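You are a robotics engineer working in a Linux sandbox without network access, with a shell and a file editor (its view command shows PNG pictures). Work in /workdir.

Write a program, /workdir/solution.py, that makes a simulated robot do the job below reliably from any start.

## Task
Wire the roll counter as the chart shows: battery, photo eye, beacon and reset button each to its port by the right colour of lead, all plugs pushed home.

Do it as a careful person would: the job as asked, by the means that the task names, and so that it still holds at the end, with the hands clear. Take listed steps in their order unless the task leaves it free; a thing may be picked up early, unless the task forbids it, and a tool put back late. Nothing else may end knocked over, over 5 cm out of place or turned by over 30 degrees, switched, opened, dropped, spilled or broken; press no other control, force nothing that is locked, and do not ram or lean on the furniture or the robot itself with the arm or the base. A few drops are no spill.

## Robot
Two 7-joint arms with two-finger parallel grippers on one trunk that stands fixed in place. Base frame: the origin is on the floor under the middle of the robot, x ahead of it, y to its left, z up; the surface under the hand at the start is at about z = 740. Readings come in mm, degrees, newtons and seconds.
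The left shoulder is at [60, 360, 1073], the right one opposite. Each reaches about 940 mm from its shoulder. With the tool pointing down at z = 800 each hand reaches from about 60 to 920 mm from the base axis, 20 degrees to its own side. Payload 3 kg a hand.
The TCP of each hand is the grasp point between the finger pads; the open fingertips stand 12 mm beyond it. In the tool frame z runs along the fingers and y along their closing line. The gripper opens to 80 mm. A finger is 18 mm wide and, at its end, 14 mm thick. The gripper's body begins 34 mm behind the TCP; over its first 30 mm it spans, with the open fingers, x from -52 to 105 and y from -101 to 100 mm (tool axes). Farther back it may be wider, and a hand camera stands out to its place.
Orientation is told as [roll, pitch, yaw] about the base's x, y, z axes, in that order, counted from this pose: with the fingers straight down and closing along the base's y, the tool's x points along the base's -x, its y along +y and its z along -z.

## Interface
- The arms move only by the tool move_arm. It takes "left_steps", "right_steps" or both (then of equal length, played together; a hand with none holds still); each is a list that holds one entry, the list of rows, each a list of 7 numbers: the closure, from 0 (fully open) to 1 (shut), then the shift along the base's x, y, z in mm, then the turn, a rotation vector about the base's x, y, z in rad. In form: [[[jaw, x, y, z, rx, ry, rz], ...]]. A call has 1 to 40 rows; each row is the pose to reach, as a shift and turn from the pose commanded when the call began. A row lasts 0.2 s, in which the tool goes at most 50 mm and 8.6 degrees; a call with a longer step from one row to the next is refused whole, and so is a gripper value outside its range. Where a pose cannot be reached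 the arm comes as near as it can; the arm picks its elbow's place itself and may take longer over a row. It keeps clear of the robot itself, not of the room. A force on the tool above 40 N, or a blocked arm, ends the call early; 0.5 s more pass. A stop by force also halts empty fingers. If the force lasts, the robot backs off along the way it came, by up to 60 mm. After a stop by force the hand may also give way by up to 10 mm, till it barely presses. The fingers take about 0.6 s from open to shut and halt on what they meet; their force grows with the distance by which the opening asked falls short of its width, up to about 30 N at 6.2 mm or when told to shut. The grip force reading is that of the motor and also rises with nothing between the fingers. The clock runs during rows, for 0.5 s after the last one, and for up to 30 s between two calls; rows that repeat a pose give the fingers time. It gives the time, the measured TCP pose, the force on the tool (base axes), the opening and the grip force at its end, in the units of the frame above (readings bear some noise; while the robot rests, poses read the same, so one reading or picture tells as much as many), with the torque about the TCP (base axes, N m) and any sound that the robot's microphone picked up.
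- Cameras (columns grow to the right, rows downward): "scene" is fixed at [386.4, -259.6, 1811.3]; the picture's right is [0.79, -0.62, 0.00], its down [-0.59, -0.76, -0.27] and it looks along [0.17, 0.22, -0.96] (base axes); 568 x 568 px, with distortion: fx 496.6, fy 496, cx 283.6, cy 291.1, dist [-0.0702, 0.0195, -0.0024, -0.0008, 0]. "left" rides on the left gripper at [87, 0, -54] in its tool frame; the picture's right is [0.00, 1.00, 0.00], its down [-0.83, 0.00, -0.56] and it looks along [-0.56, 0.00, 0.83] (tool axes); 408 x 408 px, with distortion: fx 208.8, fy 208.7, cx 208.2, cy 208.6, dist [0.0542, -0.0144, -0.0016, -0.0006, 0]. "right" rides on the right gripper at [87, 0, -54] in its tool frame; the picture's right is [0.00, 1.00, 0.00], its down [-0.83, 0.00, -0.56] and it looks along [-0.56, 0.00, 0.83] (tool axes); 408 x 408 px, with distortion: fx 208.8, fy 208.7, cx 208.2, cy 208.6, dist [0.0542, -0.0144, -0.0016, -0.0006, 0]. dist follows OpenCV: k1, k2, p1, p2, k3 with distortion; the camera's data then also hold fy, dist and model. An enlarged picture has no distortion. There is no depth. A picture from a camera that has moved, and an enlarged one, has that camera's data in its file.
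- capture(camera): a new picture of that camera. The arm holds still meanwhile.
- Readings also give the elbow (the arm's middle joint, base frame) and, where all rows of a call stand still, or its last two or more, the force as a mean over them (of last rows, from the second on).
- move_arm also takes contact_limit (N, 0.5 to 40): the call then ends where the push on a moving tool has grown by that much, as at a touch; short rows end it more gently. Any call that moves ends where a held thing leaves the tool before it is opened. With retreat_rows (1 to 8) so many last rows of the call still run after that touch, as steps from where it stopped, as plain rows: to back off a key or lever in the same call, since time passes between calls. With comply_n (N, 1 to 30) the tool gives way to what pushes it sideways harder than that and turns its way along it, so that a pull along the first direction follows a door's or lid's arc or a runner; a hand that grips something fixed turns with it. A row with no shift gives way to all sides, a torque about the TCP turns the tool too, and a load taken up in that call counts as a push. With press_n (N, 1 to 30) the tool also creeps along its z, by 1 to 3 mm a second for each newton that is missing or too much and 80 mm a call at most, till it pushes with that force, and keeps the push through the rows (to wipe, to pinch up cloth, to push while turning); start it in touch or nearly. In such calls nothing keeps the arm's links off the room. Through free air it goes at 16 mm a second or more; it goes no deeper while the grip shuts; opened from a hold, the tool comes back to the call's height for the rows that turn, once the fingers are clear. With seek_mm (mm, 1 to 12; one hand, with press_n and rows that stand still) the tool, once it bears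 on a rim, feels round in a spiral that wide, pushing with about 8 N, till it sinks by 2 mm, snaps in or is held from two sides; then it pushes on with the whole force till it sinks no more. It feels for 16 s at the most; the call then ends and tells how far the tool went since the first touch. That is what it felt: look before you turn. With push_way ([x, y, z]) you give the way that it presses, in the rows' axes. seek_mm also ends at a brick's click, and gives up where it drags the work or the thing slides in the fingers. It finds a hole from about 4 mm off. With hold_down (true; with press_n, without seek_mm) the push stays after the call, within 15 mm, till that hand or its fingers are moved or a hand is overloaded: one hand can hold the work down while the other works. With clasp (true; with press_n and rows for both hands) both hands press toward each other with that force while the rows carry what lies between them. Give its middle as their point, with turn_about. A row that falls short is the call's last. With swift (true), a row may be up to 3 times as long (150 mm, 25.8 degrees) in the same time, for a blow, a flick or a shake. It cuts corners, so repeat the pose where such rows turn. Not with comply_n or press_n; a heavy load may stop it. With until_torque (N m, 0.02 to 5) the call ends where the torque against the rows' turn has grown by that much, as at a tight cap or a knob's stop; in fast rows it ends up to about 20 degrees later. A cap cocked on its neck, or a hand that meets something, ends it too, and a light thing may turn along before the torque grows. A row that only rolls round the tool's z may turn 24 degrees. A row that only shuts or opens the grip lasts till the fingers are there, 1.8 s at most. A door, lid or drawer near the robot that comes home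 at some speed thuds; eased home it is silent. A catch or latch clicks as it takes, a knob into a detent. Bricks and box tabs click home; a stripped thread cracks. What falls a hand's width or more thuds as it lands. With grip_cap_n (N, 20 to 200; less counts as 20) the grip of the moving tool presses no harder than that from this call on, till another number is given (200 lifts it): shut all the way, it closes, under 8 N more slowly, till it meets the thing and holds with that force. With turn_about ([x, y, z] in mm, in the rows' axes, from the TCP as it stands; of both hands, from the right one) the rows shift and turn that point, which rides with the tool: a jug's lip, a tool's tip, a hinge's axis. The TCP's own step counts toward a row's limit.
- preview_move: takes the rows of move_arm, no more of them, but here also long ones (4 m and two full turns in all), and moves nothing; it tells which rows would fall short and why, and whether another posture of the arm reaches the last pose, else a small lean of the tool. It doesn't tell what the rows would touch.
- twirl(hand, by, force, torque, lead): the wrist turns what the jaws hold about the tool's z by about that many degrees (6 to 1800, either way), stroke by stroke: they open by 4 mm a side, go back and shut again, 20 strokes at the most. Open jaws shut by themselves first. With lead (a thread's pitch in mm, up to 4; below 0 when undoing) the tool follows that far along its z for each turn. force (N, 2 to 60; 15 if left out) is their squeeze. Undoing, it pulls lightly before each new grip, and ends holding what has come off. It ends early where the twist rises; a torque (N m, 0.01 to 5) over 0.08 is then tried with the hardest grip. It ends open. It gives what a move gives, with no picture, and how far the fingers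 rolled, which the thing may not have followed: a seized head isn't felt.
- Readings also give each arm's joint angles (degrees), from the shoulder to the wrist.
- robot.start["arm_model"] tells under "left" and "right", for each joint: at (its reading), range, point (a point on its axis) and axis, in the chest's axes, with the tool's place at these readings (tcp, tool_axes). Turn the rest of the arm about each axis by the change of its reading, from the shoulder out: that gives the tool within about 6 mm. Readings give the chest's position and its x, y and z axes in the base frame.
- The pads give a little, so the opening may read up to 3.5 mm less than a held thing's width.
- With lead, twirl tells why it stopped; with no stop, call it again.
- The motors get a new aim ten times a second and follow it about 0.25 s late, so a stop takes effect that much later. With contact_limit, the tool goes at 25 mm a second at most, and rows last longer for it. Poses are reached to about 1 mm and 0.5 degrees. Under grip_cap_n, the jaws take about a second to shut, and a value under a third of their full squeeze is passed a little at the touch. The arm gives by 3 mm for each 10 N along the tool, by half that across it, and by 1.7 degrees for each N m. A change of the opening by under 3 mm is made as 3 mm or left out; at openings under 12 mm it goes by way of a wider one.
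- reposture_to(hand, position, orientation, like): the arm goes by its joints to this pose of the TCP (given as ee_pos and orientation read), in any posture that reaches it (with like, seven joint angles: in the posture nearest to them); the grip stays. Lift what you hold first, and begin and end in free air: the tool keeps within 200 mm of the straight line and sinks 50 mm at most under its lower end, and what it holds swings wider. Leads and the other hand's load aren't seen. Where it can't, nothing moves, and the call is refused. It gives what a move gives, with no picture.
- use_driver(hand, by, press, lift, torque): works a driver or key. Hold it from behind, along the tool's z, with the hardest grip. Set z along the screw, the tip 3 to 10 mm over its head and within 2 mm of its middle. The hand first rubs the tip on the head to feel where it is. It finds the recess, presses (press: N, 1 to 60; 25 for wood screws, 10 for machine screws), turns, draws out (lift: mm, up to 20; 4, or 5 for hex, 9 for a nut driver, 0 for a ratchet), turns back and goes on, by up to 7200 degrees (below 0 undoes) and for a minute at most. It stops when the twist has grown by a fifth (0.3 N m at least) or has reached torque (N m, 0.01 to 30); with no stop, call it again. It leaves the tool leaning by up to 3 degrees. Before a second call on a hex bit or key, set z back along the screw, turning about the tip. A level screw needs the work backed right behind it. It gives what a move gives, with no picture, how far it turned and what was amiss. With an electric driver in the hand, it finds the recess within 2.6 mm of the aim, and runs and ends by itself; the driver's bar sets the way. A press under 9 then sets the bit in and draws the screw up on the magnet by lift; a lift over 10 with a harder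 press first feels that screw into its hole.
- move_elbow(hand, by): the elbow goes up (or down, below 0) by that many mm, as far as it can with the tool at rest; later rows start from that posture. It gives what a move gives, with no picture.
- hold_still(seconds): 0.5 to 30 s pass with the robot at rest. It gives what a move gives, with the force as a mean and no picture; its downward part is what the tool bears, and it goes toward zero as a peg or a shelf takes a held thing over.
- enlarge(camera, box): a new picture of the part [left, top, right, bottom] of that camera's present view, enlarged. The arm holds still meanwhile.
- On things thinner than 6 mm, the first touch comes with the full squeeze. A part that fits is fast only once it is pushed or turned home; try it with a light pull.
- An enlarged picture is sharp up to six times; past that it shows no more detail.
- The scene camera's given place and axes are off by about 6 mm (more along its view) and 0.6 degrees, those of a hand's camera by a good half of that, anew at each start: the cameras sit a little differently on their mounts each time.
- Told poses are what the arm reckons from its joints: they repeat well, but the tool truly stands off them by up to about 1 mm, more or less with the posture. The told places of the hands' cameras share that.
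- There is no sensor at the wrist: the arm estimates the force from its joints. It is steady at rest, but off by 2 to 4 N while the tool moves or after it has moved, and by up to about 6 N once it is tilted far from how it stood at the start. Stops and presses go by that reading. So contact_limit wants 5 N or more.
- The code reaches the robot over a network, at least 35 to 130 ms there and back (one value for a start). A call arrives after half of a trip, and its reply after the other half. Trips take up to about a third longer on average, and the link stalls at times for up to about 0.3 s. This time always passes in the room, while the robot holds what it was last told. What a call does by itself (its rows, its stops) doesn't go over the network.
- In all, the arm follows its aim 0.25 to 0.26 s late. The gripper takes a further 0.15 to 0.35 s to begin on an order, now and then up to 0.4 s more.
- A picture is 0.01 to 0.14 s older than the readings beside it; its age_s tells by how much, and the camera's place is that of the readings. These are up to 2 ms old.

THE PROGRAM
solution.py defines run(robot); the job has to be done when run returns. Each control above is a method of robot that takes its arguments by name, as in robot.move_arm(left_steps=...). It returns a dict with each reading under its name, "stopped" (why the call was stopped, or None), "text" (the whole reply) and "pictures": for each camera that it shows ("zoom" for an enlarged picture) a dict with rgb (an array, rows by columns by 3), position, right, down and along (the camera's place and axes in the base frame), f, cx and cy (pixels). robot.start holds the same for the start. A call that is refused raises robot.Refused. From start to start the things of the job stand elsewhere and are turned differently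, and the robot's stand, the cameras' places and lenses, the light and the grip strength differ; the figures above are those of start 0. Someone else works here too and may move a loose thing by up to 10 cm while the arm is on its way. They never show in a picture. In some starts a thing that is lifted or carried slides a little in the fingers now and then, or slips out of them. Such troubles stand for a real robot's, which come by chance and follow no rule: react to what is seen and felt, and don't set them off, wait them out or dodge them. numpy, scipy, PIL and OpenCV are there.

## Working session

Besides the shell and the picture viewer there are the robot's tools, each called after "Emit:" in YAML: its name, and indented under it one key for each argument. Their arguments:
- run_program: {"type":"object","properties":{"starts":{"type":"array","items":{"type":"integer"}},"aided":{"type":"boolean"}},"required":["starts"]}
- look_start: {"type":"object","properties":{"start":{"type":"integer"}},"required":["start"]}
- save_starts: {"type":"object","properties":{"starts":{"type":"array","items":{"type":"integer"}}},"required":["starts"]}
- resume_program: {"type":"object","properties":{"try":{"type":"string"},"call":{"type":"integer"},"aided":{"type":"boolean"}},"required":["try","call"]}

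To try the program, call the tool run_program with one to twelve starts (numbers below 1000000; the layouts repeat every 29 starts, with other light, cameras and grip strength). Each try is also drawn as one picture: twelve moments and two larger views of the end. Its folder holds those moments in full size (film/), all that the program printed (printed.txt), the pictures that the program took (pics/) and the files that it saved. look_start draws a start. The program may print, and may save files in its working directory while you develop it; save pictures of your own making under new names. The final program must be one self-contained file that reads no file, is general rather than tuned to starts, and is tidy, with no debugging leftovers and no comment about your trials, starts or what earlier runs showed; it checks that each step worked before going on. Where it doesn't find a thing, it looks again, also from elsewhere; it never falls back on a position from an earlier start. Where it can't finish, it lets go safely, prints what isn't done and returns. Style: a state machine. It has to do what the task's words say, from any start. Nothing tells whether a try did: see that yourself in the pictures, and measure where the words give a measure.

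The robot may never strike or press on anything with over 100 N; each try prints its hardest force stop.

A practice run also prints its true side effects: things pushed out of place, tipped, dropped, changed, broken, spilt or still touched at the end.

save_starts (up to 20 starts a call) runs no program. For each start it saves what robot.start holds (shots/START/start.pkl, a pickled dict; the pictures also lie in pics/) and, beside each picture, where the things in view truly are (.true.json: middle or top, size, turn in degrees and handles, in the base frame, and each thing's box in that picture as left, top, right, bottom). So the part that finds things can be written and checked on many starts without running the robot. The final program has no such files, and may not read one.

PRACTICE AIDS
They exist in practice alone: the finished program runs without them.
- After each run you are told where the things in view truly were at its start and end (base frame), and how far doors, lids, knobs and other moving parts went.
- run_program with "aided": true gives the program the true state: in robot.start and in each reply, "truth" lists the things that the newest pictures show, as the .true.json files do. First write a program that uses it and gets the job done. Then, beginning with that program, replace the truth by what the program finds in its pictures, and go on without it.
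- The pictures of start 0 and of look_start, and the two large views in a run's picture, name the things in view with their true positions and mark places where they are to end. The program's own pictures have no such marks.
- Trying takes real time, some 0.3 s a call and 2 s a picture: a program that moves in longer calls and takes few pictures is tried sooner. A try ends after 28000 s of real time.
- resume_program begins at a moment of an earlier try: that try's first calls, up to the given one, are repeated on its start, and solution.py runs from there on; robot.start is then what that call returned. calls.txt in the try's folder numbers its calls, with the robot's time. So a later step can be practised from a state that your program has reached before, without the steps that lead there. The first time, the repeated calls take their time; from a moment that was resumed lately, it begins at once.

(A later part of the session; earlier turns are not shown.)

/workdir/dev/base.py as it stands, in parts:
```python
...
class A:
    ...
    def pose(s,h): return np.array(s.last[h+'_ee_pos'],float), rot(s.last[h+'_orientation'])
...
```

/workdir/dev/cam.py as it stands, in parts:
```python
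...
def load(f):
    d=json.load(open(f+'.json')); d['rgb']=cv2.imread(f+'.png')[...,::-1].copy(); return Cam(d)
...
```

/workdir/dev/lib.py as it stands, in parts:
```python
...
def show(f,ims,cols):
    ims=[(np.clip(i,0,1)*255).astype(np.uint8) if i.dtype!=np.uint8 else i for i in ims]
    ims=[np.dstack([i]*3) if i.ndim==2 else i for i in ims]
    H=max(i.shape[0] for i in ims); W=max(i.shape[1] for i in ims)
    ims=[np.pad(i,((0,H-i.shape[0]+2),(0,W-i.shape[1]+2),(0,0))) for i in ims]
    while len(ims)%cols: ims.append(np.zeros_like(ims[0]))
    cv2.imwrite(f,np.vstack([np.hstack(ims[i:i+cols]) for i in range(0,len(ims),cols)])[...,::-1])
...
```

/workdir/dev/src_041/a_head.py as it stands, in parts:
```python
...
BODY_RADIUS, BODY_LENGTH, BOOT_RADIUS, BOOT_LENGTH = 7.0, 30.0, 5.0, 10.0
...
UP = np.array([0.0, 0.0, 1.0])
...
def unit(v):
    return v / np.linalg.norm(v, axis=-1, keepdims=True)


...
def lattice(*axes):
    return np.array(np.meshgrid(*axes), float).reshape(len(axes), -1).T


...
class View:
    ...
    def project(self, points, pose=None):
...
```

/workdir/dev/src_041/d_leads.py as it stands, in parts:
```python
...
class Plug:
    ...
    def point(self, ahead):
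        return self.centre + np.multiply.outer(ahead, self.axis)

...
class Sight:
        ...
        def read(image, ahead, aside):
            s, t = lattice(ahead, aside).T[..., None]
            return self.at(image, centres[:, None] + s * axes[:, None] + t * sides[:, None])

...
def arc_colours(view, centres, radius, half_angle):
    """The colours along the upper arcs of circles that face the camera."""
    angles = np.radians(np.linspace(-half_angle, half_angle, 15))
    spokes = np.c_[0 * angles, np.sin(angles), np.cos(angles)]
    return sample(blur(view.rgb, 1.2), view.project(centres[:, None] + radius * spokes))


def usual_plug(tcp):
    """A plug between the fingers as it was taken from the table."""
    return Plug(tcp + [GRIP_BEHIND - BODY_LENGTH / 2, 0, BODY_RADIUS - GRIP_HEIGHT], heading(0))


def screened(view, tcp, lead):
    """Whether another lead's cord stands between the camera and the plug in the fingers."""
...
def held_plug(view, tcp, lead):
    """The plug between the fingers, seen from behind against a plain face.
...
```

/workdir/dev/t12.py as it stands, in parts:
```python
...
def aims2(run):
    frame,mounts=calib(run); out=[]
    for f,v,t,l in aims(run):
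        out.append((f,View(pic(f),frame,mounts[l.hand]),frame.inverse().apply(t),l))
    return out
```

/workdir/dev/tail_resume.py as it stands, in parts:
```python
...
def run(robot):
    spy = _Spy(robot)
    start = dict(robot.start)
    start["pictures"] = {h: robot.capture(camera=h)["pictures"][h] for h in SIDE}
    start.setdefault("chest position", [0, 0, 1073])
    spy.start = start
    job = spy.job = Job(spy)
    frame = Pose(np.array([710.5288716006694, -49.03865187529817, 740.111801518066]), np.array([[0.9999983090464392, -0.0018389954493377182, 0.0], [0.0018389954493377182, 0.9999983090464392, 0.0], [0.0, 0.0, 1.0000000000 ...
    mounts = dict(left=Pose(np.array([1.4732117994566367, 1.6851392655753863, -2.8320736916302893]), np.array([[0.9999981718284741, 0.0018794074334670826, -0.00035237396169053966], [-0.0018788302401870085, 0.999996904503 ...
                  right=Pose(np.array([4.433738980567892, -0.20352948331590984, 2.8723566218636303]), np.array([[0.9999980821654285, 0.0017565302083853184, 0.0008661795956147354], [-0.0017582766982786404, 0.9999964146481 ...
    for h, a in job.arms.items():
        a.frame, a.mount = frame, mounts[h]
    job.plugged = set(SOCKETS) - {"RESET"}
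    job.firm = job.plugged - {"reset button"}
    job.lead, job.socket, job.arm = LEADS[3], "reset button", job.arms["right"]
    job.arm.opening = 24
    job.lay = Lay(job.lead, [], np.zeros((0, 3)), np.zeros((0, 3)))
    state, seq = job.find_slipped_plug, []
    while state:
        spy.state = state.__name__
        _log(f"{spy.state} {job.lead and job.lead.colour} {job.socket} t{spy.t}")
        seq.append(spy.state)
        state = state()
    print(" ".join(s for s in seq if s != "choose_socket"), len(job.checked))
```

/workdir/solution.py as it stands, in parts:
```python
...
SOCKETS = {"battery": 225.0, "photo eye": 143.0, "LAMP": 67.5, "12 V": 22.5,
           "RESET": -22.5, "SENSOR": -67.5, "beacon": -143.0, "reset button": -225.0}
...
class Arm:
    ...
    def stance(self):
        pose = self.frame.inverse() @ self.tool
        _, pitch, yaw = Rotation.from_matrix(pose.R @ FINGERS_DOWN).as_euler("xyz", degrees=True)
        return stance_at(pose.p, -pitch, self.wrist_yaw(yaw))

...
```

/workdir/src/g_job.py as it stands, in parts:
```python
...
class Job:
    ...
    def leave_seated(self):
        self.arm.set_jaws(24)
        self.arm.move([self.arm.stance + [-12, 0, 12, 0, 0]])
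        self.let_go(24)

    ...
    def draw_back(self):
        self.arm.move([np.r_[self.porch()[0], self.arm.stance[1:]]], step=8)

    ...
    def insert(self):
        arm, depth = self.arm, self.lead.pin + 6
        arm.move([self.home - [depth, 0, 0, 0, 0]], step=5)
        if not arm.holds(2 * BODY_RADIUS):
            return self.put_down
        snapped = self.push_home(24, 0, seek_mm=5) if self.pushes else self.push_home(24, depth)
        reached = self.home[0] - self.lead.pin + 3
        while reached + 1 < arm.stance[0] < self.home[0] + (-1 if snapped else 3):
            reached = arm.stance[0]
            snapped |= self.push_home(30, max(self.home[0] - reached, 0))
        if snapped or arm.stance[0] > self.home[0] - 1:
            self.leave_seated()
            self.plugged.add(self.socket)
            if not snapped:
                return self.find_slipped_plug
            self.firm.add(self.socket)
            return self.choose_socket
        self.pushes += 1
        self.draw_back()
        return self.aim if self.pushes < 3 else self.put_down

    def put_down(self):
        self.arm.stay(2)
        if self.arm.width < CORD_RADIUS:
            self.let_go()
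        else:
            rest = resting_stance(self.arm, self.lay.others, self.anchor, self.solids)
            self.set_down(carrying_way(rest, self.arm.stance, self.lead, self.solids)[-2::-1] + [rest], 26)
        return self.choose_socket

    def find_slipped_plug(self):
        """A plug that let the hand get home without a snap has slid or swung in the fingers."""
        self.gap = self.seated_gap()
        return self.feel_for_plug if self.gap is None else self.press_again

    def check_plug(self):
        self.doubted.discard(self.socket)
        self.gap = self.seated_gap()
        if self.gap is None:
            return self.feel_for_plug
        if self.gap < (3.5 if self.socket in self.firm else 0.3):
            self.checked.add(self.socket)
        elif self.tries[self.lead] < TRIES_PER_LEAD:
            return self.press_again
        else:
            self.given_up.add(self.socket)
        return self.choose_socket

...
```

View /workdir/view/a.png

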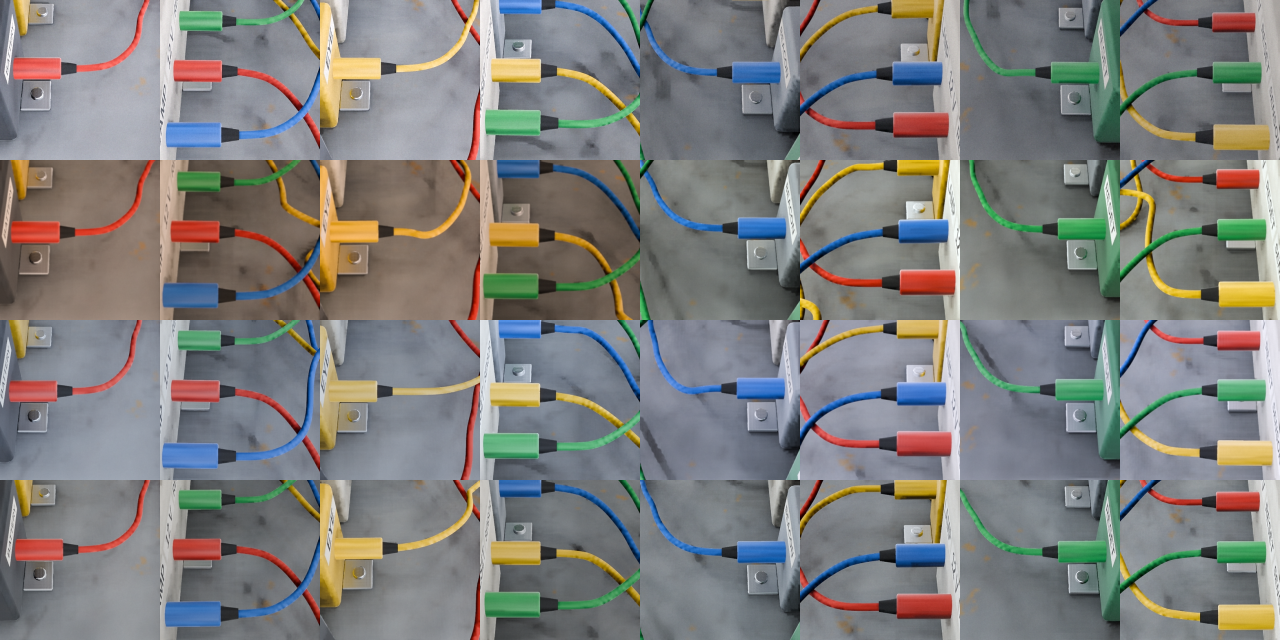

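```bash
cd /workdir; cat dev/t12.py; cat dev/t35.py; ls runs/043_start714501 runs/043_start714501/pics | sed -n '1,12p;80,110p' | tr '\n' ' '
```

```text
exec(open('dev/lib.py').read())
def aims(run):
    """aim pictures of any run: (file, view, tcp, lead); the row's axes are taken to be the base's"""
    out=[]
    for f in sorted(glob.glob(f'/workdir/runs/{run}/pics/*zoom*.png'),key=lambda f:int(os.path.basename(f).split('_')[0])):
        d=pic(f)
        if d['position'][2]<830 and d['f']>1000 and d['along'][0]>0.7:
            v=View(d); best=None
            rgb=v.rgb[::-1,::-1]; n=rgb.shape[0]
            hsv=cv2.cvtColor(np.ascontiguousarray(rgb[int(.5*n):,int(.33*n):int(.67*n)]),cv2.COLOR_RGB2HSV)
            lead=max(LEADS,key=lambda l:((abs(wrap(hsv[...,0]-l.hue))<l.hue_range+5)&(hsv[...,1]>.55)).sum())
            arm=Arm(_R(),lead.hand)
            out.append((f,v,(v.pose@arm.lens.pose.inverse()).p,lead))
    return out
def profile(view,tcp,lead):
    pure = cv2.cvtColor(np.float32([[[lead.hue, 1, 1]]]), cv2.COLOR_HSV2RGB).ravel()
    usual = tcp + [GRIP_BEHIND - BODY_LENGTH, 0, BODY_RADIUS - GRIP_HEIGHT]
    rears = usual + lattice([0], np.arange(-1.5, 1.6, 0.25), np.arange(-6, 8, 0.2))
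    inside, outside = (arc_colours(view, rears, BOOT_RADIUS + by, 70) for by in (-0.7, 0.1))
    scores = (outside @ unit(pure - pure.mean()) - np.ptp(inside, axis=2)).mean(1)
    rear = rears[scores.argmax()] if scores.max() > 0.04 else usual
    ray = rear + BODY_RADIUS * UP - view.pose.p
    hidden = rear + BODY_LENGTH * ray / ray[0]
    noses = hidden + np.outer(np.arange(13, -1, -0.1), UP)
    noses = noses[view.inside(view.project(noses + (BODY_RADIUS + 0.8) * UP), 3)]
    inside, outside = (arc_colours(view, noses, BODY_RADIUS + by, 30) for by in (0, 0.8))
    steps = np.median((outside - inside) / ((outside + inside).max(2, keepdims=True) + 0.1), 1)
    d=steps[10:]-steps[:-10]
    return np.degrees(np.arctan((noses[10:,2]-rear[2])/30)),d,unit(pure-pure.mean())
def plot(curves,title,w=300,h=220,xr=(-15,18),yr=(-.06,.14)):
    im=np.full((h,w,3),255,np.uint8)
    X=lambda x:(np.asarray(x)-xr[0])/(xr[1]-xr[0])*w; Y=lambda y:h-(np.asarray(y)-yr[0])/(yr[1]-yr[0])*h
    for y in (0,.035): cv2.line(im,(0,int(Y(y))),(w,int(Y(y))),(180,180,180))
    for x in (-10,0,10): cv2.line(im,(int(X(x)),0),(int(X(x)),h),(180,180,180))
    for x,y,c in curves: cv2.polylines(im,[np.c_[X(x),Y(y)].astype(np.int32)],False,c,1,cv2.LINE_AA)
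    cv2.putText(im,title,(3,14),0,.45,(0,0,0),1); return im
def calib(run):
    d=f'/workdir/runs/{run}'; c=f'{d}/calib.pkl'
    if not os.path.exists(c):
        L,R,S=[[pic(f) for f in sorted(glob.glob(f'{d}/pics/*_{cam}.png'),key=lambda f:int(os.path.basename(f).split('_')[0]))[:4]] for cam in('left','right','scene')]
        rough,_=guess_row([View(p[0]) for p in (S,L,R)])
        row,m=calibrate([match_sockets([View(p) for p in X[1:4]],rough) for X in (L,R)],np.r_[rough,TABLE_HEIGHT])
        pickle.dump((row,[(x.p,x.R) for x in m]),open(c,'wb'))
    row,m=pickle.load(open(c,'rb'))
    return row_frame(*row),dict(left=Pose(*m[0]),right=Pose(*m[1]))
def aims2(run):
    frame,mounts=calib(run); out=[]
    for f,v,t,l in aims(run):
        out.append((f,View(pic(f),frame,mounts[l.hand]),frame.inverse().apply(t),l))
    return out
exec(open('dev/t12.py').read())
ims=[]
for spec in sys.argv[1:]:
    run,nums=spec.split(':'); nums=nums.split(',')
    for f,v,t,l in aims2(run):
        if os.path.basename(f).split('_')[0] not in nums: continue
        p=held_plug(v,t,l); k=400/v.rgb.shape[0]
        im=cv2.resize((v.rgb*255).astype(np.uint8),(400,400),interpolation=cv2.INTER_CUBIC)
        a=np.radians(np.linspace(-70,70,15)); sp=np.c_[0*a,np.sin(a),np.cos(a)]
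        for c,r,col in((p.point(15),7,(255,0,0)),(p.point(-15),7,(255,255,0)),(p.point(-15),5,(255,0,255)),(p.point(-15)+[30,0,0],7,(0,255,255))):
            for q in v.project(c+r*sp): cv2.circle(im,tuple(((q+.5)*k).astype(int).tolist()),1,col,-1)
        im=im[::-1,::-1].copy(); cv2.putText(im,f"{run[9:]} {os.path.basename(f)[:3]} {p.pitch:.1f}",(4,16),0,.55,(255,255,0),1); ims.append(im)
show('view/a.png',ims,4)
runs/043_start714501: calls.txt film film.png log.txt pics printed.txt solution.py  runs/043_start714501/pics: 305_left.json 305_left.png 464_zoom.png 468_right.json 468_right.png 478_zoom.json 478_zoom.png 488_right.json 488_right.png 489_zoom.json 489_zoom.png 492_zoom.json 492_zoom.png 501_zoom.json 501_zoom.png 503_zoom.json 503_zoom.png 509_zoom.json 509_zoom.png 511_zoom.json 511_zoom.png 523_zoom.json 523_zoom.png 527_zoom.json 527_zoom.png 537_right.json 537_right.png 538_zoom.json 538_zoom.png 542_right.json 542_right.png 547_right.json 547_right.png 
```

```bash
cd /workdir; cp runs/040_start714501/calib.pkl runs/043_start714501/; cat > dev/t46.py <<'E'
exec(open('dev/t12.py').read())
ims=[]
for f,v,t,l in aims2(sys.argv[1]):
    p=held_plug(v,t,l); S=260; k=S/v.rgb.shape[0]
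    im=cv2.resize((v.rgb*255).astype(np.uint8),(S,S),interpolation=cv2.INTER_AREA)
    a=np.radians(np.linspace(-70,70,9)); sp=np.c_[0*a,np.sin(a),np.cos(a)]
    for c,r,col in((p.point(15),7,(255,0,0)),(p.point(-15),5,(255,0,255))):
        for q in v.project(c+r*sp): cv2.circle(im,tuple(((q+.5)*k).astype(int).tolist()),1,col,-1)
    im=im[::-1,::-1].copy(); cv2.putText(im,f"{os.path.basename(f)[:3]} p{p.pitch:.1f} z{(p.centre-t)[2]:.1f}",(4,16),0,.55,(255,255,0),1); ims.append(im)
show('view/a.png',ims,6)
E
python3 dev/t46.py 043_start714501
```

```text
(no output)
```

View /workdir/view/a.png

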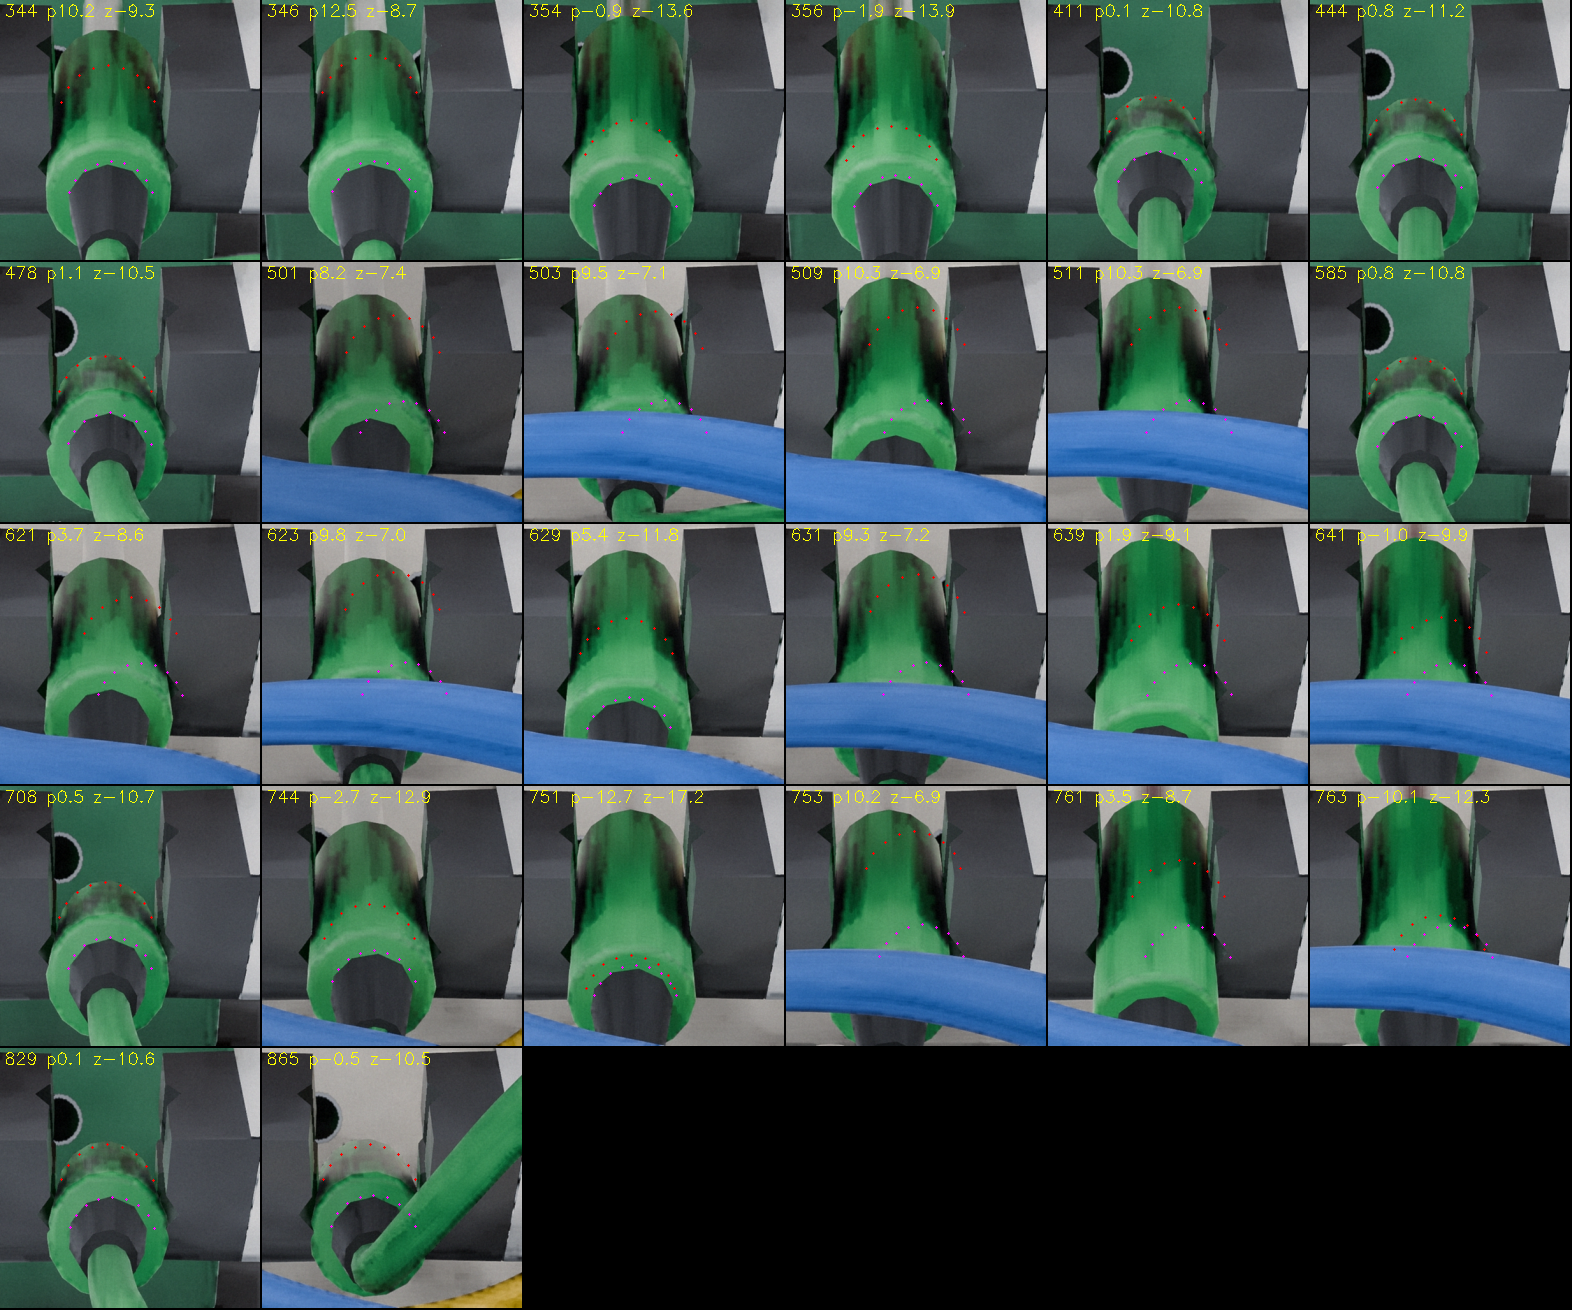

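```bash
cd /workdir; python3 - <<'E'
p='src/g_job.py'
s=open(p).read()
old=s[s.index('        if snapped or arm.stance[0] > self.home[0] - 1:'):s.index('    def put_down(self):')]
s=s.replace(old,'''        if snapped:
            self.leave_seated()
            self.plugged.add(self.socket)
            self.firm.add(self.socket)
            return self.choose_socket
        self.pushes += 1
        slipped = arm.stance[0] > self.home[0] - 1      # the hand got home without its plug
        self.draw_back()
        return self.put_down if slipped or self.pushes == 3 else self.aim

''')
old=s[s.index('    def find_slipped_plug(self):'):s.index('    def check_plug(self):')]
s=s.replace(old,'')
open(p,'w').write(s)
s=open('dev/tail_resume.py').read()
s=s.replace('job.plugged = set(SOCKETS) - {"RESET"}','job.plugged = set(SOCKETS) - {"RESET", "reset button"}')
s=s.replace('job.arm.opening = 24\n','job.arm.opening = 0\n')
s=s.replace('    state, seq = job.find_slipped_plug, []','    job.draw_back()\n    state, seq = job.put_down, []')
open('dev/tail_resume.py','w').write(s)
E
./build.sh dev; cat dev/tail_resume.py >> solution.py; python3 -m py_compile solution.py
```

```text
1443 solution.py
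```

Emit:
resume_program:
  try: "040_start714501"
  call: 260

```text
start 714501: the program ran to its end; ended at 1421 s after 578 calls; force stops 0; side effects: none; picture: runs/044_start714501/film.png
truly, at the start (base frame, mm): blue lead middle [622.0, -494.0, 743.0]; blue plug middle [739.0, -476.0, 747.0], turned -92.0 degrees; blue plug middle [737.0, -520.0, 747.0], turned -92.0 degrees; red lead middle [572.0, 238.0, 743.0]; red plug middle [673.0, 295.0, 747.0], turned -71.0 degrees; red plug middle [687.0, 253.0, 747.0], turned -71.0 degrees; green lead middle [806.0, -314.0, 743.0]; green plug middle [925.0, -284.0, 747.0], turned -116.0 degrees; green plug middle [905.0, -324.0, 747.0], turned -116.0 degrees; yellow lead middle [623.0, 452.0, 743.0]; yellow plug middle [733.0, 410.0, 747.0], turned -121.0 degrees; yellow plug middle [710.0, 373.0, 747.0], turned -121.0 degrees
truly, at the end (base frame, mm): blue lead middle [611.0, -88.0, 769.0]; blue plug middle [697.0, -192.0, 780.0], turned -91.0 degrees; blue plug middle [697.0, 18.0, 780.0], turned -89.0 degrees; red lead middle [614.0, 73.0, 761.0]; red plug middle [695.0, -27.0, 780.0], turned -90.0 degrees; red plug middle [695.0, 175.0, 780.0], turned -90.0 degrees; green lead middle [624.0, -190.0, 772.0]; green plug middle [705.0, -72.0, 780.0], turned -90.0 degrees; green plug middle [705.0, -275.0, 780.0], turned -90.0 degrees; yellow lead middle [612.0, -11.0, 765.0]; yellow plug middle [697.0, -117.0, 780.0], turned -90.0 degrees; yellow plug middle [697.0, 93.0, 780.0], turned -89.0 degrees
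put_down survey pick carry aim put_down survey pick carry aim put_down survey pick carry aim insert put_down survey pick carry aim insert aim insert put_down survey pick carry aim insert survey shift_lead lay_out_afresh unplug carry aim insert survey shift_lead survey shift_lead lay_out_afresh unplug carry aim insert survey shift_lead survey pick carry aim insert aim insert aim insert put_down survey pick carry aim insert aim insert put_down survey pick carry aim insert aim insert aim insert put_down survey shift_lead survey pick carry aim insert aim insert aim insert put_down survey lay_out_afresh unplug carry aim insert survey shift_lead lay_out_afresh unplug carry aim insert survey shift_lead lay_out_afresh unplug carry aim insert survey shift_lead survey pick carry aim insert check_plug check_plug check_plug check_plug check_plug check_plug check_plug check_plug finish report 8
```

```bash
cd /workdir; cp dev/final_041.py solution.py; cut -c1-170 runs/044_start714501/log.txt | sed -e 's/ J \[[^]]*\]//' | grep -E "^(pick|carry|put_down|unplug|insert)|held|take|snap|SCREEN" | head -120; cp runs/040_start714501/calib.pkl runs/044_start714501/; sed -i 's/S=260/S=190/; s/ims,6)/ims,8)/; s/,0,.55,/,0,.45,/' dev/t46.py; python3 dev/t46.py 044_start714501
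```

```text
put_down green reset button t384.5
pick green reset button t402.1
   take [ -13.1 -372.5   16.6   25.   -67.5] open 32 thick 14.0
carry green reset button t413.8
   held pitch 13.4 centre [ 9.   2.4 -7.8]
   held pitch 13.4 centre [ 9.   2.2 -7.6]
put_down green reset button t424.8
pick green reset button t444.2
   take [ -31.8 -347.1   16.6   25.    -2.1] open 42 thick 14.0
carry green reset button t454.6
   held pitch 14.1 centre [ 9.   2.2 -7. ]
   held pitch 14.0 centre [ 9.   2.2 -7. ]
put_down green reset button t466.0
pick green reset button t483.8
   take [ -30.3 -346.1   16.6   25.    -2.9] open 42 thick 14.0
carry green reset button t494.5
   held pitch -3.1 centre [  9.    1.9 -12. ]
insert green reset button t504.8
put_down green reset button t518.6
pick green reset button t536.2
   take [ -23.2 -365.4   16.6   25.   -63.9] open 37 thick 14.0
carry green reset button t548.6
   held pitch 11.9 centre [ 9.   2.2 -8.1]
   held pitch 13.8 centre [ 9.   1.7 -7.5]
insert green reset button t559.9
   held pitch -4.9 centre [  9.    2.5 -13.5]
   held pitch -1.5 centre [  9.    2.4 -13.2]
insert green reset button t572.4
put_down green reset button t599.4
pick green reset button t617.1
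   take [  19.5 -448.2   16.6   25.   -27.8] open 32 thick 14.0
carry green reset button t628.2
   held pitch -0.8 centre [ 9.   2.2 -9.8]
insert green reset button t638.1
   137 t645.6 r 7r [ -23.  -226.9   49.3   25.2   -0.3] F [-29.7, -3.8, 0.6] w 12.5 g 42.4 {'press_n': 30}  heard: snap
unplug green RESET t664.2
   take [ -24.  -225.    49.6   25.     0. ] open 26 thick 14.0
carry green reset button t674.8
   held pitch -1.1 centre [ 9.   2.1 -9.7]
insert green reset button t685.3
   169 t690.9 r 19r [ -23.9 -226.7   49.1   25.6   -0.1] F [-18.2, -4.7, 0.8] w 12.5 g 42.0 {'press_n': 24}  heard: snap
   take [-139.  -281.    13.3    0.    -7.7] open 23 thick 5.0
unplug green RESET t733.3
   take [ -24.  -225.    49.6   25.     0. ] open 26 thick 14.0
carry green reset button t744.5
   held pitch -0.5 centre [  9.    2.2 -10.5]
insert green reset button t755.0
   215 t760.5 r 19r [ -23.5 -226.8   50.2   25.1   -0.3] F [-21.3, -4.9, 1.1] w 12.5 g 41.6 {'press_n': 24}  heard: snap
   take [ -66.1 -433.4   17.8    0.   -35.5] open 32 thick 14.0
pick green RESET t787.7
   take [-115.8 -412.    16.6   25.   122. ] open 32 thick 14.0
carry green RESET t800.3
   held pitch 13.2 centre [ 9.   1.9 -8.1]
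   held pitch 8.9 centre [ 9.  -0.7 -7.3]
insert green RESET t807.2
   held pitch 8.7 centre [  9.    2.2 -11.1]
   held pitch 10.2 centre [ 9.  -0.7 -6.9]
insert green RESET t820.2
   held pitch 0.6 centre [ 9.  -0.7 -9.4]
   held pitch -10.4 centre [  9.   -0.7 -12.4]
insert green RESET t850.2
put_down green RESET t877.2
pick green RESET t896.5
   take [-108.1 -212.6   16.6   25.   -16.3] open 32 thick 14.0
carry green RESET t907.1
   held pitch 13.2 centre [ 9.   2.3 -7.7]
   held pitch 10.2 centre [ 9.  -0.8 -6.9]
insert green RESET t912.2
   held pitch -1.7 centre [  9.    2.  -14.6]
   held pitch 11.0 centre [ 9.  -0.7 -6.7]
insert green RESET t929.0
put_down green RESET t956.2
pick green RESET t975.5
   take [-109.1 -213.5   16.6   25.   -13.2] open 32 thick 14.0
carry green RESET t986.6
   held pitch 11.0 centre [ 9.   2.2 -9.1]
   held pitch 11.4 centre [ 9.  -0.7 -6.6]
insert green RESET t991.7
   held pitch -12.6 centre [  9.    2.3 -17. ]
   held pitch 11.4 centre [ 9.  -0.6 -6.6]
insert green RESET t1004.8
   held pitch 8.8 centre [ 9.  -0.7 -7.3]
   held pitch 4.5 centre [ 9.  -0.7 -8.4]
insert green RESET t1035.0
put_down green RESET t1061.8
   take [-149.  -225.    16.2   30.    78.6] open 23 thick 5.0
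pick green RESET t1107.0
   take [-139.7 -201.7   16.6   25.    -8.1] open 32 thick 14.0
carry green RESET t1118.0
   held pitch 13.5 centre [ 9.   1.9 -8.4]
   held pitch 10.6 centre [ 9.  -0.6 -6.8]
insert green RESET t1123.2
   held pitch -12.2 centre [  9.    2.2 -16. ]
   held pitch 10.0 centre [ 9.  -0.7 -7. ]
insert green RESET t1136.3
   held pitch -12.3 centre [  9.    2.2 -16.1]
   held pitch 9.6 centre [ 9.  -0.6 -7.1]
insert green RESET t1157.3
put_down green RESET t1181.2
unplug green RESET t1200.9
   take [ -24.  -225.    49.6   25.     0. ] open 26 thick 14.0
carry green reset button t1212.9
   held pitch -0.4 centre [  9.    2.5 -10.1]
insert green reset button t1223.3
   431 t1228.9 r 19r [ -24.1 -226.7   50.    25.    -0.3] F [-17.6, -2.9, -1.1] w 12.5 g 41.5 {'press_n': 24}  heard: snap
unplug green RESET t1250.2
   take [ -24.  -225.    49.6   25.     0. ] open 26 thick 14.0
carry green reset button t1260.7
   held pitch -1.1 centre [  9.    2.8 -10.1]
insert green reset button t1271.2
   464 t1278.9 r 8r [ -23.6 -226.3   49.3   25.4   -0.2] F [-29.8, -3.3, 2.0] w 12.5 g 41.5 {'press_n': 30}  heard: snap
unplug green RESET t1298.8
   take [ -24.  -225.    49.6   25.     0. ] open 26 thick 14.0
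carry green reset button t1310.2
   held pitch 0.0 centre [  9.    2.2 -10.4]
insert green reset button t1320.8
   496 t1327.1 r 19r [ -23.9 -226.4   50.4   24.6   -0.5] F [-21.6, -3.9, 1.7] w 12.5 g 42.1 {'press_n': 24}  heard: snap
   take [ -61.9 -400.9   17.8    0.     6.1] open 32 thick 14.0
pick green RESET t1349.5
   take [  -4.3 -420.4   16.6   25.   -86.7] open 32 thick 14.0
```

View /workdir/view/a.png

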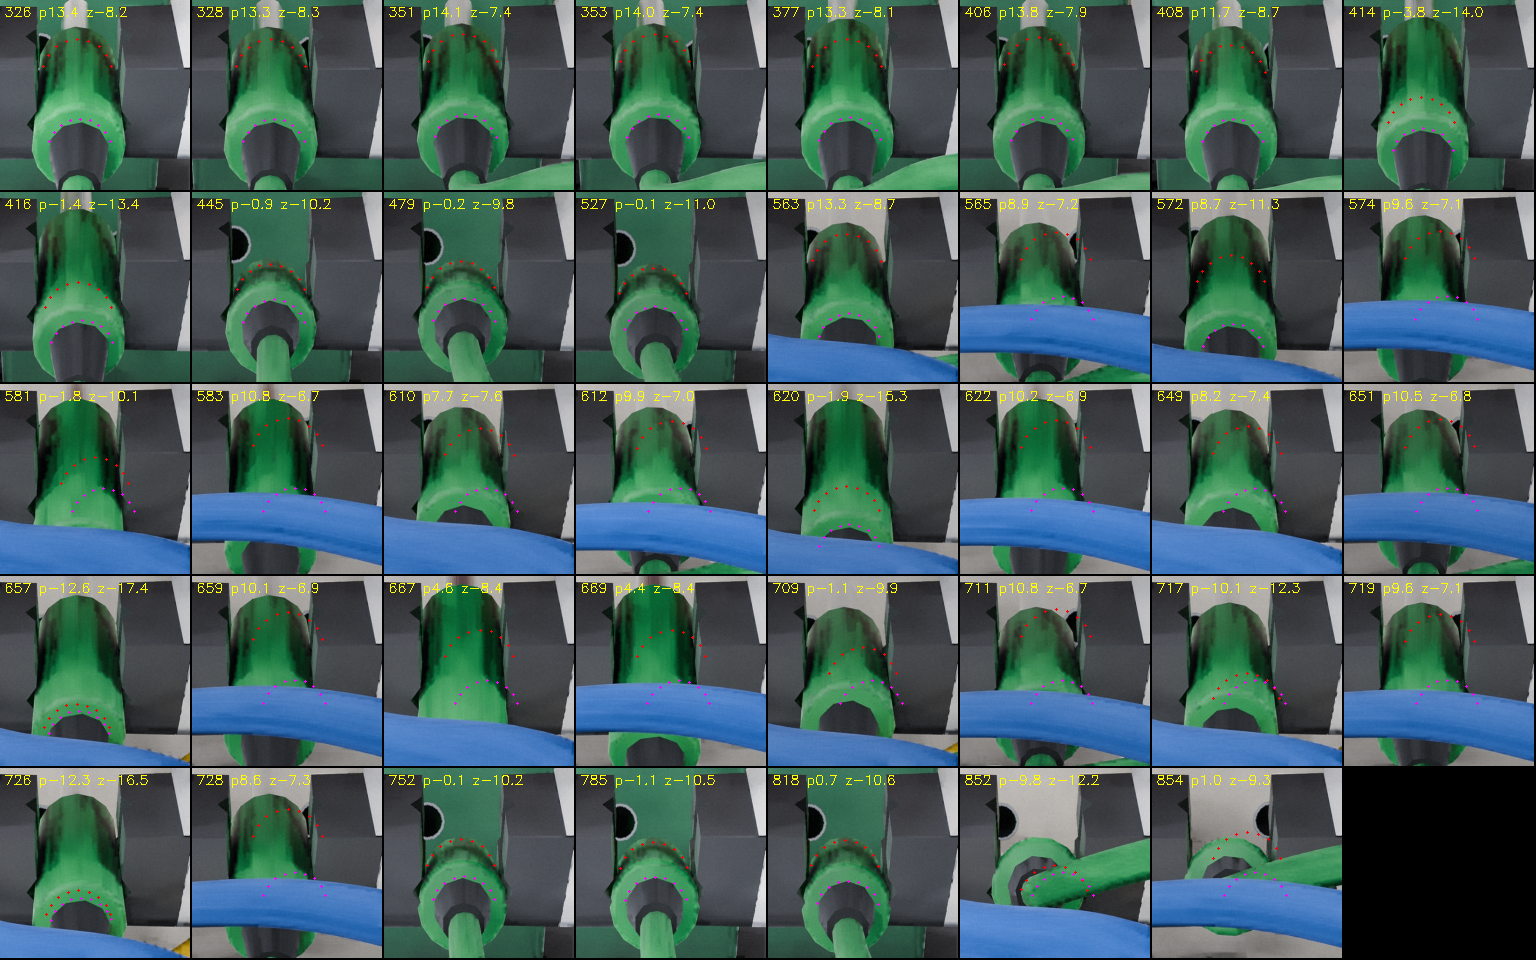

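```bash
cd /workdir; cat dev/t44.py; ls -la dev/*.pkl; nproc
```

```text
exec(open('dev/t12.py').read())
from multiprocessing import Pool
import types; mod=types.ModuleType('old'); sys.modules['old']=mod; exec(open('dev/final_039.py').read(),mod.__dict__)
num=lambda f:int(os.path.basename(f).split('_')[0])
def one(run):
    frame,m=calib(run); out=[]
    for f in sorted(glob.glob(f'runs/{run}/pics/*t.png'),key=num):
        if num(f)<40: continue
        hand='left' if 'left' in f else 'right'
        S=Sight(View(pic(f),frame,m[hand]),solids_with(SOCKETS))
        for l in LEADS:
            if l.hand!=hand: continue
            a,b=mod.Sight.plugs(S,l),S.plugs(l)
            d=lambda P:[(int(p.centre[0]),int(p.centre[1]),int(p.yaw)) for p in P]
            out.append((run,num(f),l.colour,d(a),d(b)))
    return out
runs=[os.path.basename(d) for d in sorted(glob.glob('runs/0*')) if os.path.basename(d)[:3] in '030 035 039 040'.split()]
cv2.setNumThreads(1)
with Pool(2) as p: R=[x for o in p.map(one,runs) for x in o]
pickle.dump(R,open('dev/t44.pkl','wb'))
import collections
D=[r for r in R if r[3]!=r[4]]; print(len(R),len(D),collections.Counter(r[0] for r in D))
back=lambda p,q:abs(wrap(p[2]-q[2]))>115 and 25<np.hypot(p[0]-q[0],p[1]-q[1])<55
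print('dropped, not back to back:',[r for r in D if any(p not in r[4] and not any(back(p,q) for q in r[4]) for p in r[3])][:12])
print('added:',[r for r in D if any(p not in r[3] for p in r[4])][:12])
-rw-r--r-- 1 agent agent  2191738 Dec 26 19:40 dev/aims.pkl
-rw-r--r-- 1 agent agent     7933 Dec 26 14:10 dev/cal.pkl
-rw-r--r-- 1 agent agent     1746 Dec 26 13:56 dev/rows.pkl
-rw-r--r-- 1 agent agent    93288 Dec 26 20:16 dev/t21.pkl
-rw-r--r-- 1 agent agent   112729 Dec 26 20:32 dev/t27.pkl
-rw-r--r-- 1 agent agent   159472 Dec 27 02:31 dev/t37.pkl
-rw-r--r-- 1 agent agent 51323797 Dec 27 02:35 dev/t38.pkl
-rw-r--r-- 1 agent agent    61133 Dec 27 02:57 dev/t44.pkl
-rw-r--r-- 1 agent agent    59627 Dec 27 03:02 dev/t45.pkl
2
```

```bash
cd /workdir; cat dev/t43.py; cat > dev/t47.py <<'E'
# cache: every aim picture's rim-contrast profile over an extended range
exec(open('dev/t12.py').read())
from multiprocessing import Pool
def prof(view,tcp,lead):
    pure = cv2.cvtColor(np.float32([[[lead.hue, 1, 1]]]), cv2.COLOR_HSV2RGB).ravel()
    usual = usual_plug(tcp).point(-BODY_LENGTH / 2)
    rears = usual + lattice([0], np.arange(-4, 4.1, 0.25), np.arange(-6, 8, 0.2))
    inside, outside = (arc_colours(view, rears, BOOT_RADIUS + by, 70) for by in (-0.7, 0.1))
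    scores = (outside @ unit(pure - pure.mean()) - np.ptp(inside, axis=2)).mean(1)
    rear = rears[scores.argmax()] if scores.max() > 0.04 else usual
    ray = rear + BODY_RADIUS * UP - view.pose.p
    hidden = rear + BODY_LENGTH * ray / ray[0]
    up=np.arange(22, -1, -0.1)
    noses = hidden + np.outer(up, UP)
    ok=view.inside(view.project(noses + (BODY_RADIUS + 0.8) * UP), 3)
    inside, outside = (arc_colours(view, noses, BODY_RADIUS + by, 30) for by in (0, 0.8))
    return dict(score=scores.max(),rear=rear-tcp,hidden=hidden-tcp,up=up,ok=ok,inside=inside,outside=outside)
def one(run):
    try: A=aims2(run)
    except Exception as e: return []
    out=[]
    for f,v,t,l in A:
        p=held_plug(v,t,l); d=prof(v,t,l); d['inside']=d['inside'].astype(np.float16); d['outside']=d['outside'].astype(np.float16)
        d.update(run=run,f=f,colour=l.colour,pitch=p.pitch,centre=p.centre-t,scr=screened(v,t,l),tcp=t); out.append(d)
    return out
runs=[os.path.basename(d) for d in sorted(glob.glob('runs/0*')) if os.path.basename(d)[:3] in '013 015 016 018 020 021 022 027 028 029 030 035 039 040 041 043 044'.split()]
cv2.setNumThreads(1)
with Pool(2) as p: R=[x for o in p.map(one,runs,1) for x in o]
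pickle.dump(R,open('dev/t47.pkl','wb')); print(len(R),len(runs))
E
time python3 dev/t47.py
```

```text
exec(open('dev/t12.py').read())
from multiprocessing import Pool
OLD={'__name__':'old'}; import types; mod=types.ModuleType('old'); sys.modules['old']=mod; exec(open('dev/final_039.py').read(),mod.__dict__)
def one(run):
    out=[]
    try:
        for f,v,t,l in aims2(run):
            if screened(v,t,l): continue
            a,b=mod.held_plug(v,t,l),held_plug(v,t,l)
            out.append((run,os.path.basename(f)[:-9],round(a.pitch,1),round(b.pitch,1),round(float(a.centre[2]-t[2]),1),round(float(b.centre[2]-t[2]),1)))
    except Exception as e: pass
    return out
runs=[os.path.basename(d) for d in sorted(glob.glob('runs/0*')) if os.path.basename(d)[:3] in '015 016 018 020 021 022 023 027 028 029 030 035 039 040'.split()]
cv2.setNumThreads(1)
with Pool(2) as p: R=[x for o in p.map(one,runs) for x in o]
print(len(R))
for r in R:
    if (abs(r[2]-r[3])>1.2 or abs(r[4]-r[5])>.7) and '714501' not in r[0]: print(r)
1527 150
real	0m54.439s
user	1m37.742s
sys	0m5.085s
```

```bash
cd /workdir; cat > dev/t48.py <<'E'
exec(open('dev/lib.py').read())
R=pickle.load(open('dev/t47.pkl','rb'))
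def pitch(d,cap):
    m=d['ok']&(d['up']<=cap+1e-6)
    i,o=d['inside'][m].astype(np.float32),d['outside'][m].astype(np.float32)
    z=d['hidden'][2]+d['up'][m]
    steps=np.median((o-i)/((o+i).max(2,keepdims=True)+.1),1)
    c=np.linalg.norm(steps[10:]-steps[:-10],axis=1); z=z[10:]
    top=np.argmax(np.r_[c[:-1]>.035,True]); n=z[top+c[top:top+8].argmax()]
    if n<d['hidden'][2]+.3: n=d['hidden'][2]-1.3
    return np.degrees(np.arctan((n-d['rear'][2])/30))
if __name__=='__main__':
    tops=np.array([d['up'][d['ok']].max() for d in R]); print('picture top',np.percentile(tops,[0,5,25,50,75,95,100]))
    N=[d for d in R if d['run'][:3] not in('043','044') and not d['scr']]
    P=np.array([d['pitch'] for d in N]); print(len(N),np.histogram(P,[-20,-9,-6,-3.5,3.5,6,9,11,13,20])[0])
    print('boot not found',sum(d['score']<=.04 for d in N))
    for cap in (13,14,15,16,17,18,20):
        D=[(d['run'][4:],os.path.basename(d['f'])[:3],round(d['pitch'],1),round(pitch(d,cap),1)) for d in N if abs(pitch(d,cap)-d['pitch'])>1.5]
        print(cap,len(D),D[:6])
    for d in R:
        if d['run'][:3]=='044': print(os.path.basename(d['f'])[:3],'%.2f'%d['score'],'%.1f'%d['up'][d['ok']].max(),[int(round(pitch(d,c))) for c in (13,16,18,20)],end=' | ')
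E
python3 dev/t48.py
```

```text
picture top [ 5.9 12.8 14.3 15.3 16.4 18.  21.1]
1451 [   3   10   30 1228  102   40   10   20    8]
boot not found 28
13 3 [('start798862', '087', 9.2, np.float64(-0.6)), ('start799943', '154', -4.2, np.float64(-7.2)), ('start292', '162', -6.1, np.float64(-9.1))]
14 17 [('start798862', '087', 9.2, np.float64(-0.6)), ('start799943', '154', -4.2, np.float64(-7.2)), ('start291', '114', 2.2, np.float64(13.4)), ('start292', '162', -6.1, np.float64(-9.1)), ('start222626', '072', 12.2, np.float64(14.0)), ('start419199', '101', 14.2, np.float64(15.9))]
15 27 [('start798862', '087', 9.2, np.float64(-0.6)), ('start799943', '154', -4.2, np.float64(-7.2)), ('start291', '114', 2.2, np.float64(13.4)), ('start292', '162', -6.1, np.float64(-9.1)), ('start60593', '072', 0.0, np.float64(14.1)), ('start790943', '116', 3.1, np.float64(14.4))]
16 29 [('start798862', '087', 9.2, np.float64(-0.6)), ('start799943', '154', -4.2, np.float64(-7.2)), ('start291', '114', 2.2, np.float64(13.4)), ('start292', '162', -6.1, np.float64(-9.1)), ('start60593', '072', 0.0, np.float64(16.0)), ('start790943', '116', 3.1, np.float64(16.2))]
17 29 [('start798862', '087', 9.2, np.float64(-0.6)), ('start799943', '154', -4.2, np.float64(-7.2)), ('start291', '114', 2.2, np.float64(13.4)), ('start292', '162', -6.1, np.float64(-9.1)), ('start60593', '072', 0.0, np.float64(16.0)), ('start790943', '116', 3.1, np.float64(16.2))]
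18 30 [('start798862', '087', 9.2, np.float64(-0.6)), ('start799943', '154', -4.2, np.float64(-7.2)), ('start291', '114', 2.2, np.float64(13.4)), ('start292', '162', -6.1, np.float64(-9.1)), ('start60593', '072', 0.0, np.float64(16.0)), ('start790943', '116', 3.1, np.float64(16.2))]
20 31 [('start798862', '087', 9.2, np.float64(-0.6)), ('start799943', '154', -4.2, np.float64(-7.2)), ('start291', '114', 2.2, np.float64(13.4)), ('start292', '162', -6.1, np.float64(-9.1)), ('start60593', '072', 0.0, np.float64(16.0)), ('start790943', '116', 3.1, np.float64(16.2))]
326 0.23 17.1 [13, 16, 16, 16] | 328 0.21 17.1 [13, 16, 16, 16] | 351 0.22 16.3 [14, 16, 16, 16] | 353 0.22 16.3 [14, 17, 17, 17] | 377 0.23 16.8 [13, 19, 19, 19] | 406 0.20 16.8 [14, 16, 16, 16] | 408 0.21 17.1 [12, 17, 17, 17] | 414 0.21 18.7 [-4, 18, 21, 21] | 416 0.21 18.7 [-1, 17, 21, 21] | 445 0.17 14.7 [-1, -1, -1, -1] | 479 0.17 14.4 [0, 0, 0, 0] | 527 0.16 16.0 [0, 0, 0, 0] | 563 0.04 17.6 [13, 15, 15, 15] | 565 -0.02 14.2 [9, 9, 9, 9] | 572 0.22 19.5 [9, 18, 20, 20] | 574 -0.03 14.1 [10, 10, 10, 10] | 581 -0.04 14.1 [-2, -2, -2, -2] | 583 -0.03 14.2 [11, 11, 11, 11] | 610 -0.00 14.2 [8, 8, 8, 8] | 612 -0.03 14.2 [10, 10, 10, 10] | 620 0.05 21.1 [-2, -2, -2, 23] | 622 -0.04 14.2 [10, 10, 10, 10] | 649 0.03 14.2 [8, 8, 8, 8] | 651 -0.03 14.2 [10, 10, 10, 10] | 657 0.22 20.0 [-13, -13, 21, 22] | 659 -0.03 14.2 [10, 10, 10, 10] | 667 -0.04 14.2 [5, 5, 5, 5] | 669 -0.05 14.2 [4, 4, 4, 4] | 709 0.03 14.1 [-1, -1, -1, -1] | 711 -0.02 14.3 [11, 11, 11, 11] | 717 0.03 14.2 [-10, -10, -10, -10] | 719 -0.03 14.2 [10, 10, 10, 10] | 726 0.23 19.0 [-12, 17, 18, 18] | 728 -0.03 14.2 [9, 9, 9, 9] | 752 0.18 15.0 [0, 0, 0, 0] | 785 0.19 15.0 [-1, -1, -1, -1] | 818 0.17 15.7 [1, 1, 1, 1] | 852 -0.02 14.1 [-10, -10, -10, -10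] | 854 -0.01 14.2 [1, 1, 1, 1] | 
```

```bash
cd /workdir; cat > dev/t49.py <<'E'
exec(open('dev/t48.py').read().split("if __name__")[0])
N=[d for d in R if d['run'][:3] not in('043','044') and not d['scr']]
ims=[]
for d in N:
    a,b=pitch(d,13),pitch(d,22)
    if abs(a-b)>1.5 or a>11:
        im=cv2.resize(pic(d['f'])['rgb'][::-1,::-1].copy(),(170,170),interpolation=cv2.INTER_AREA)
        cv2.putText(im,f"{d['run'][:3]}.{d['run'][9:]} {os.path.basename(d['f'])[:3]}",(2,148),0,.42,(255,255,255),1)
        cv2.putText(im,f"{a:.0f} > {b:.0f} s{d['score']:.2f}",(2,164),0,.45,(255,255,255),1); ims.append(im)
print(len(ims)); show('view/a.png',ims,9)
E
python3 dev/t49.py
```

```text
52
```

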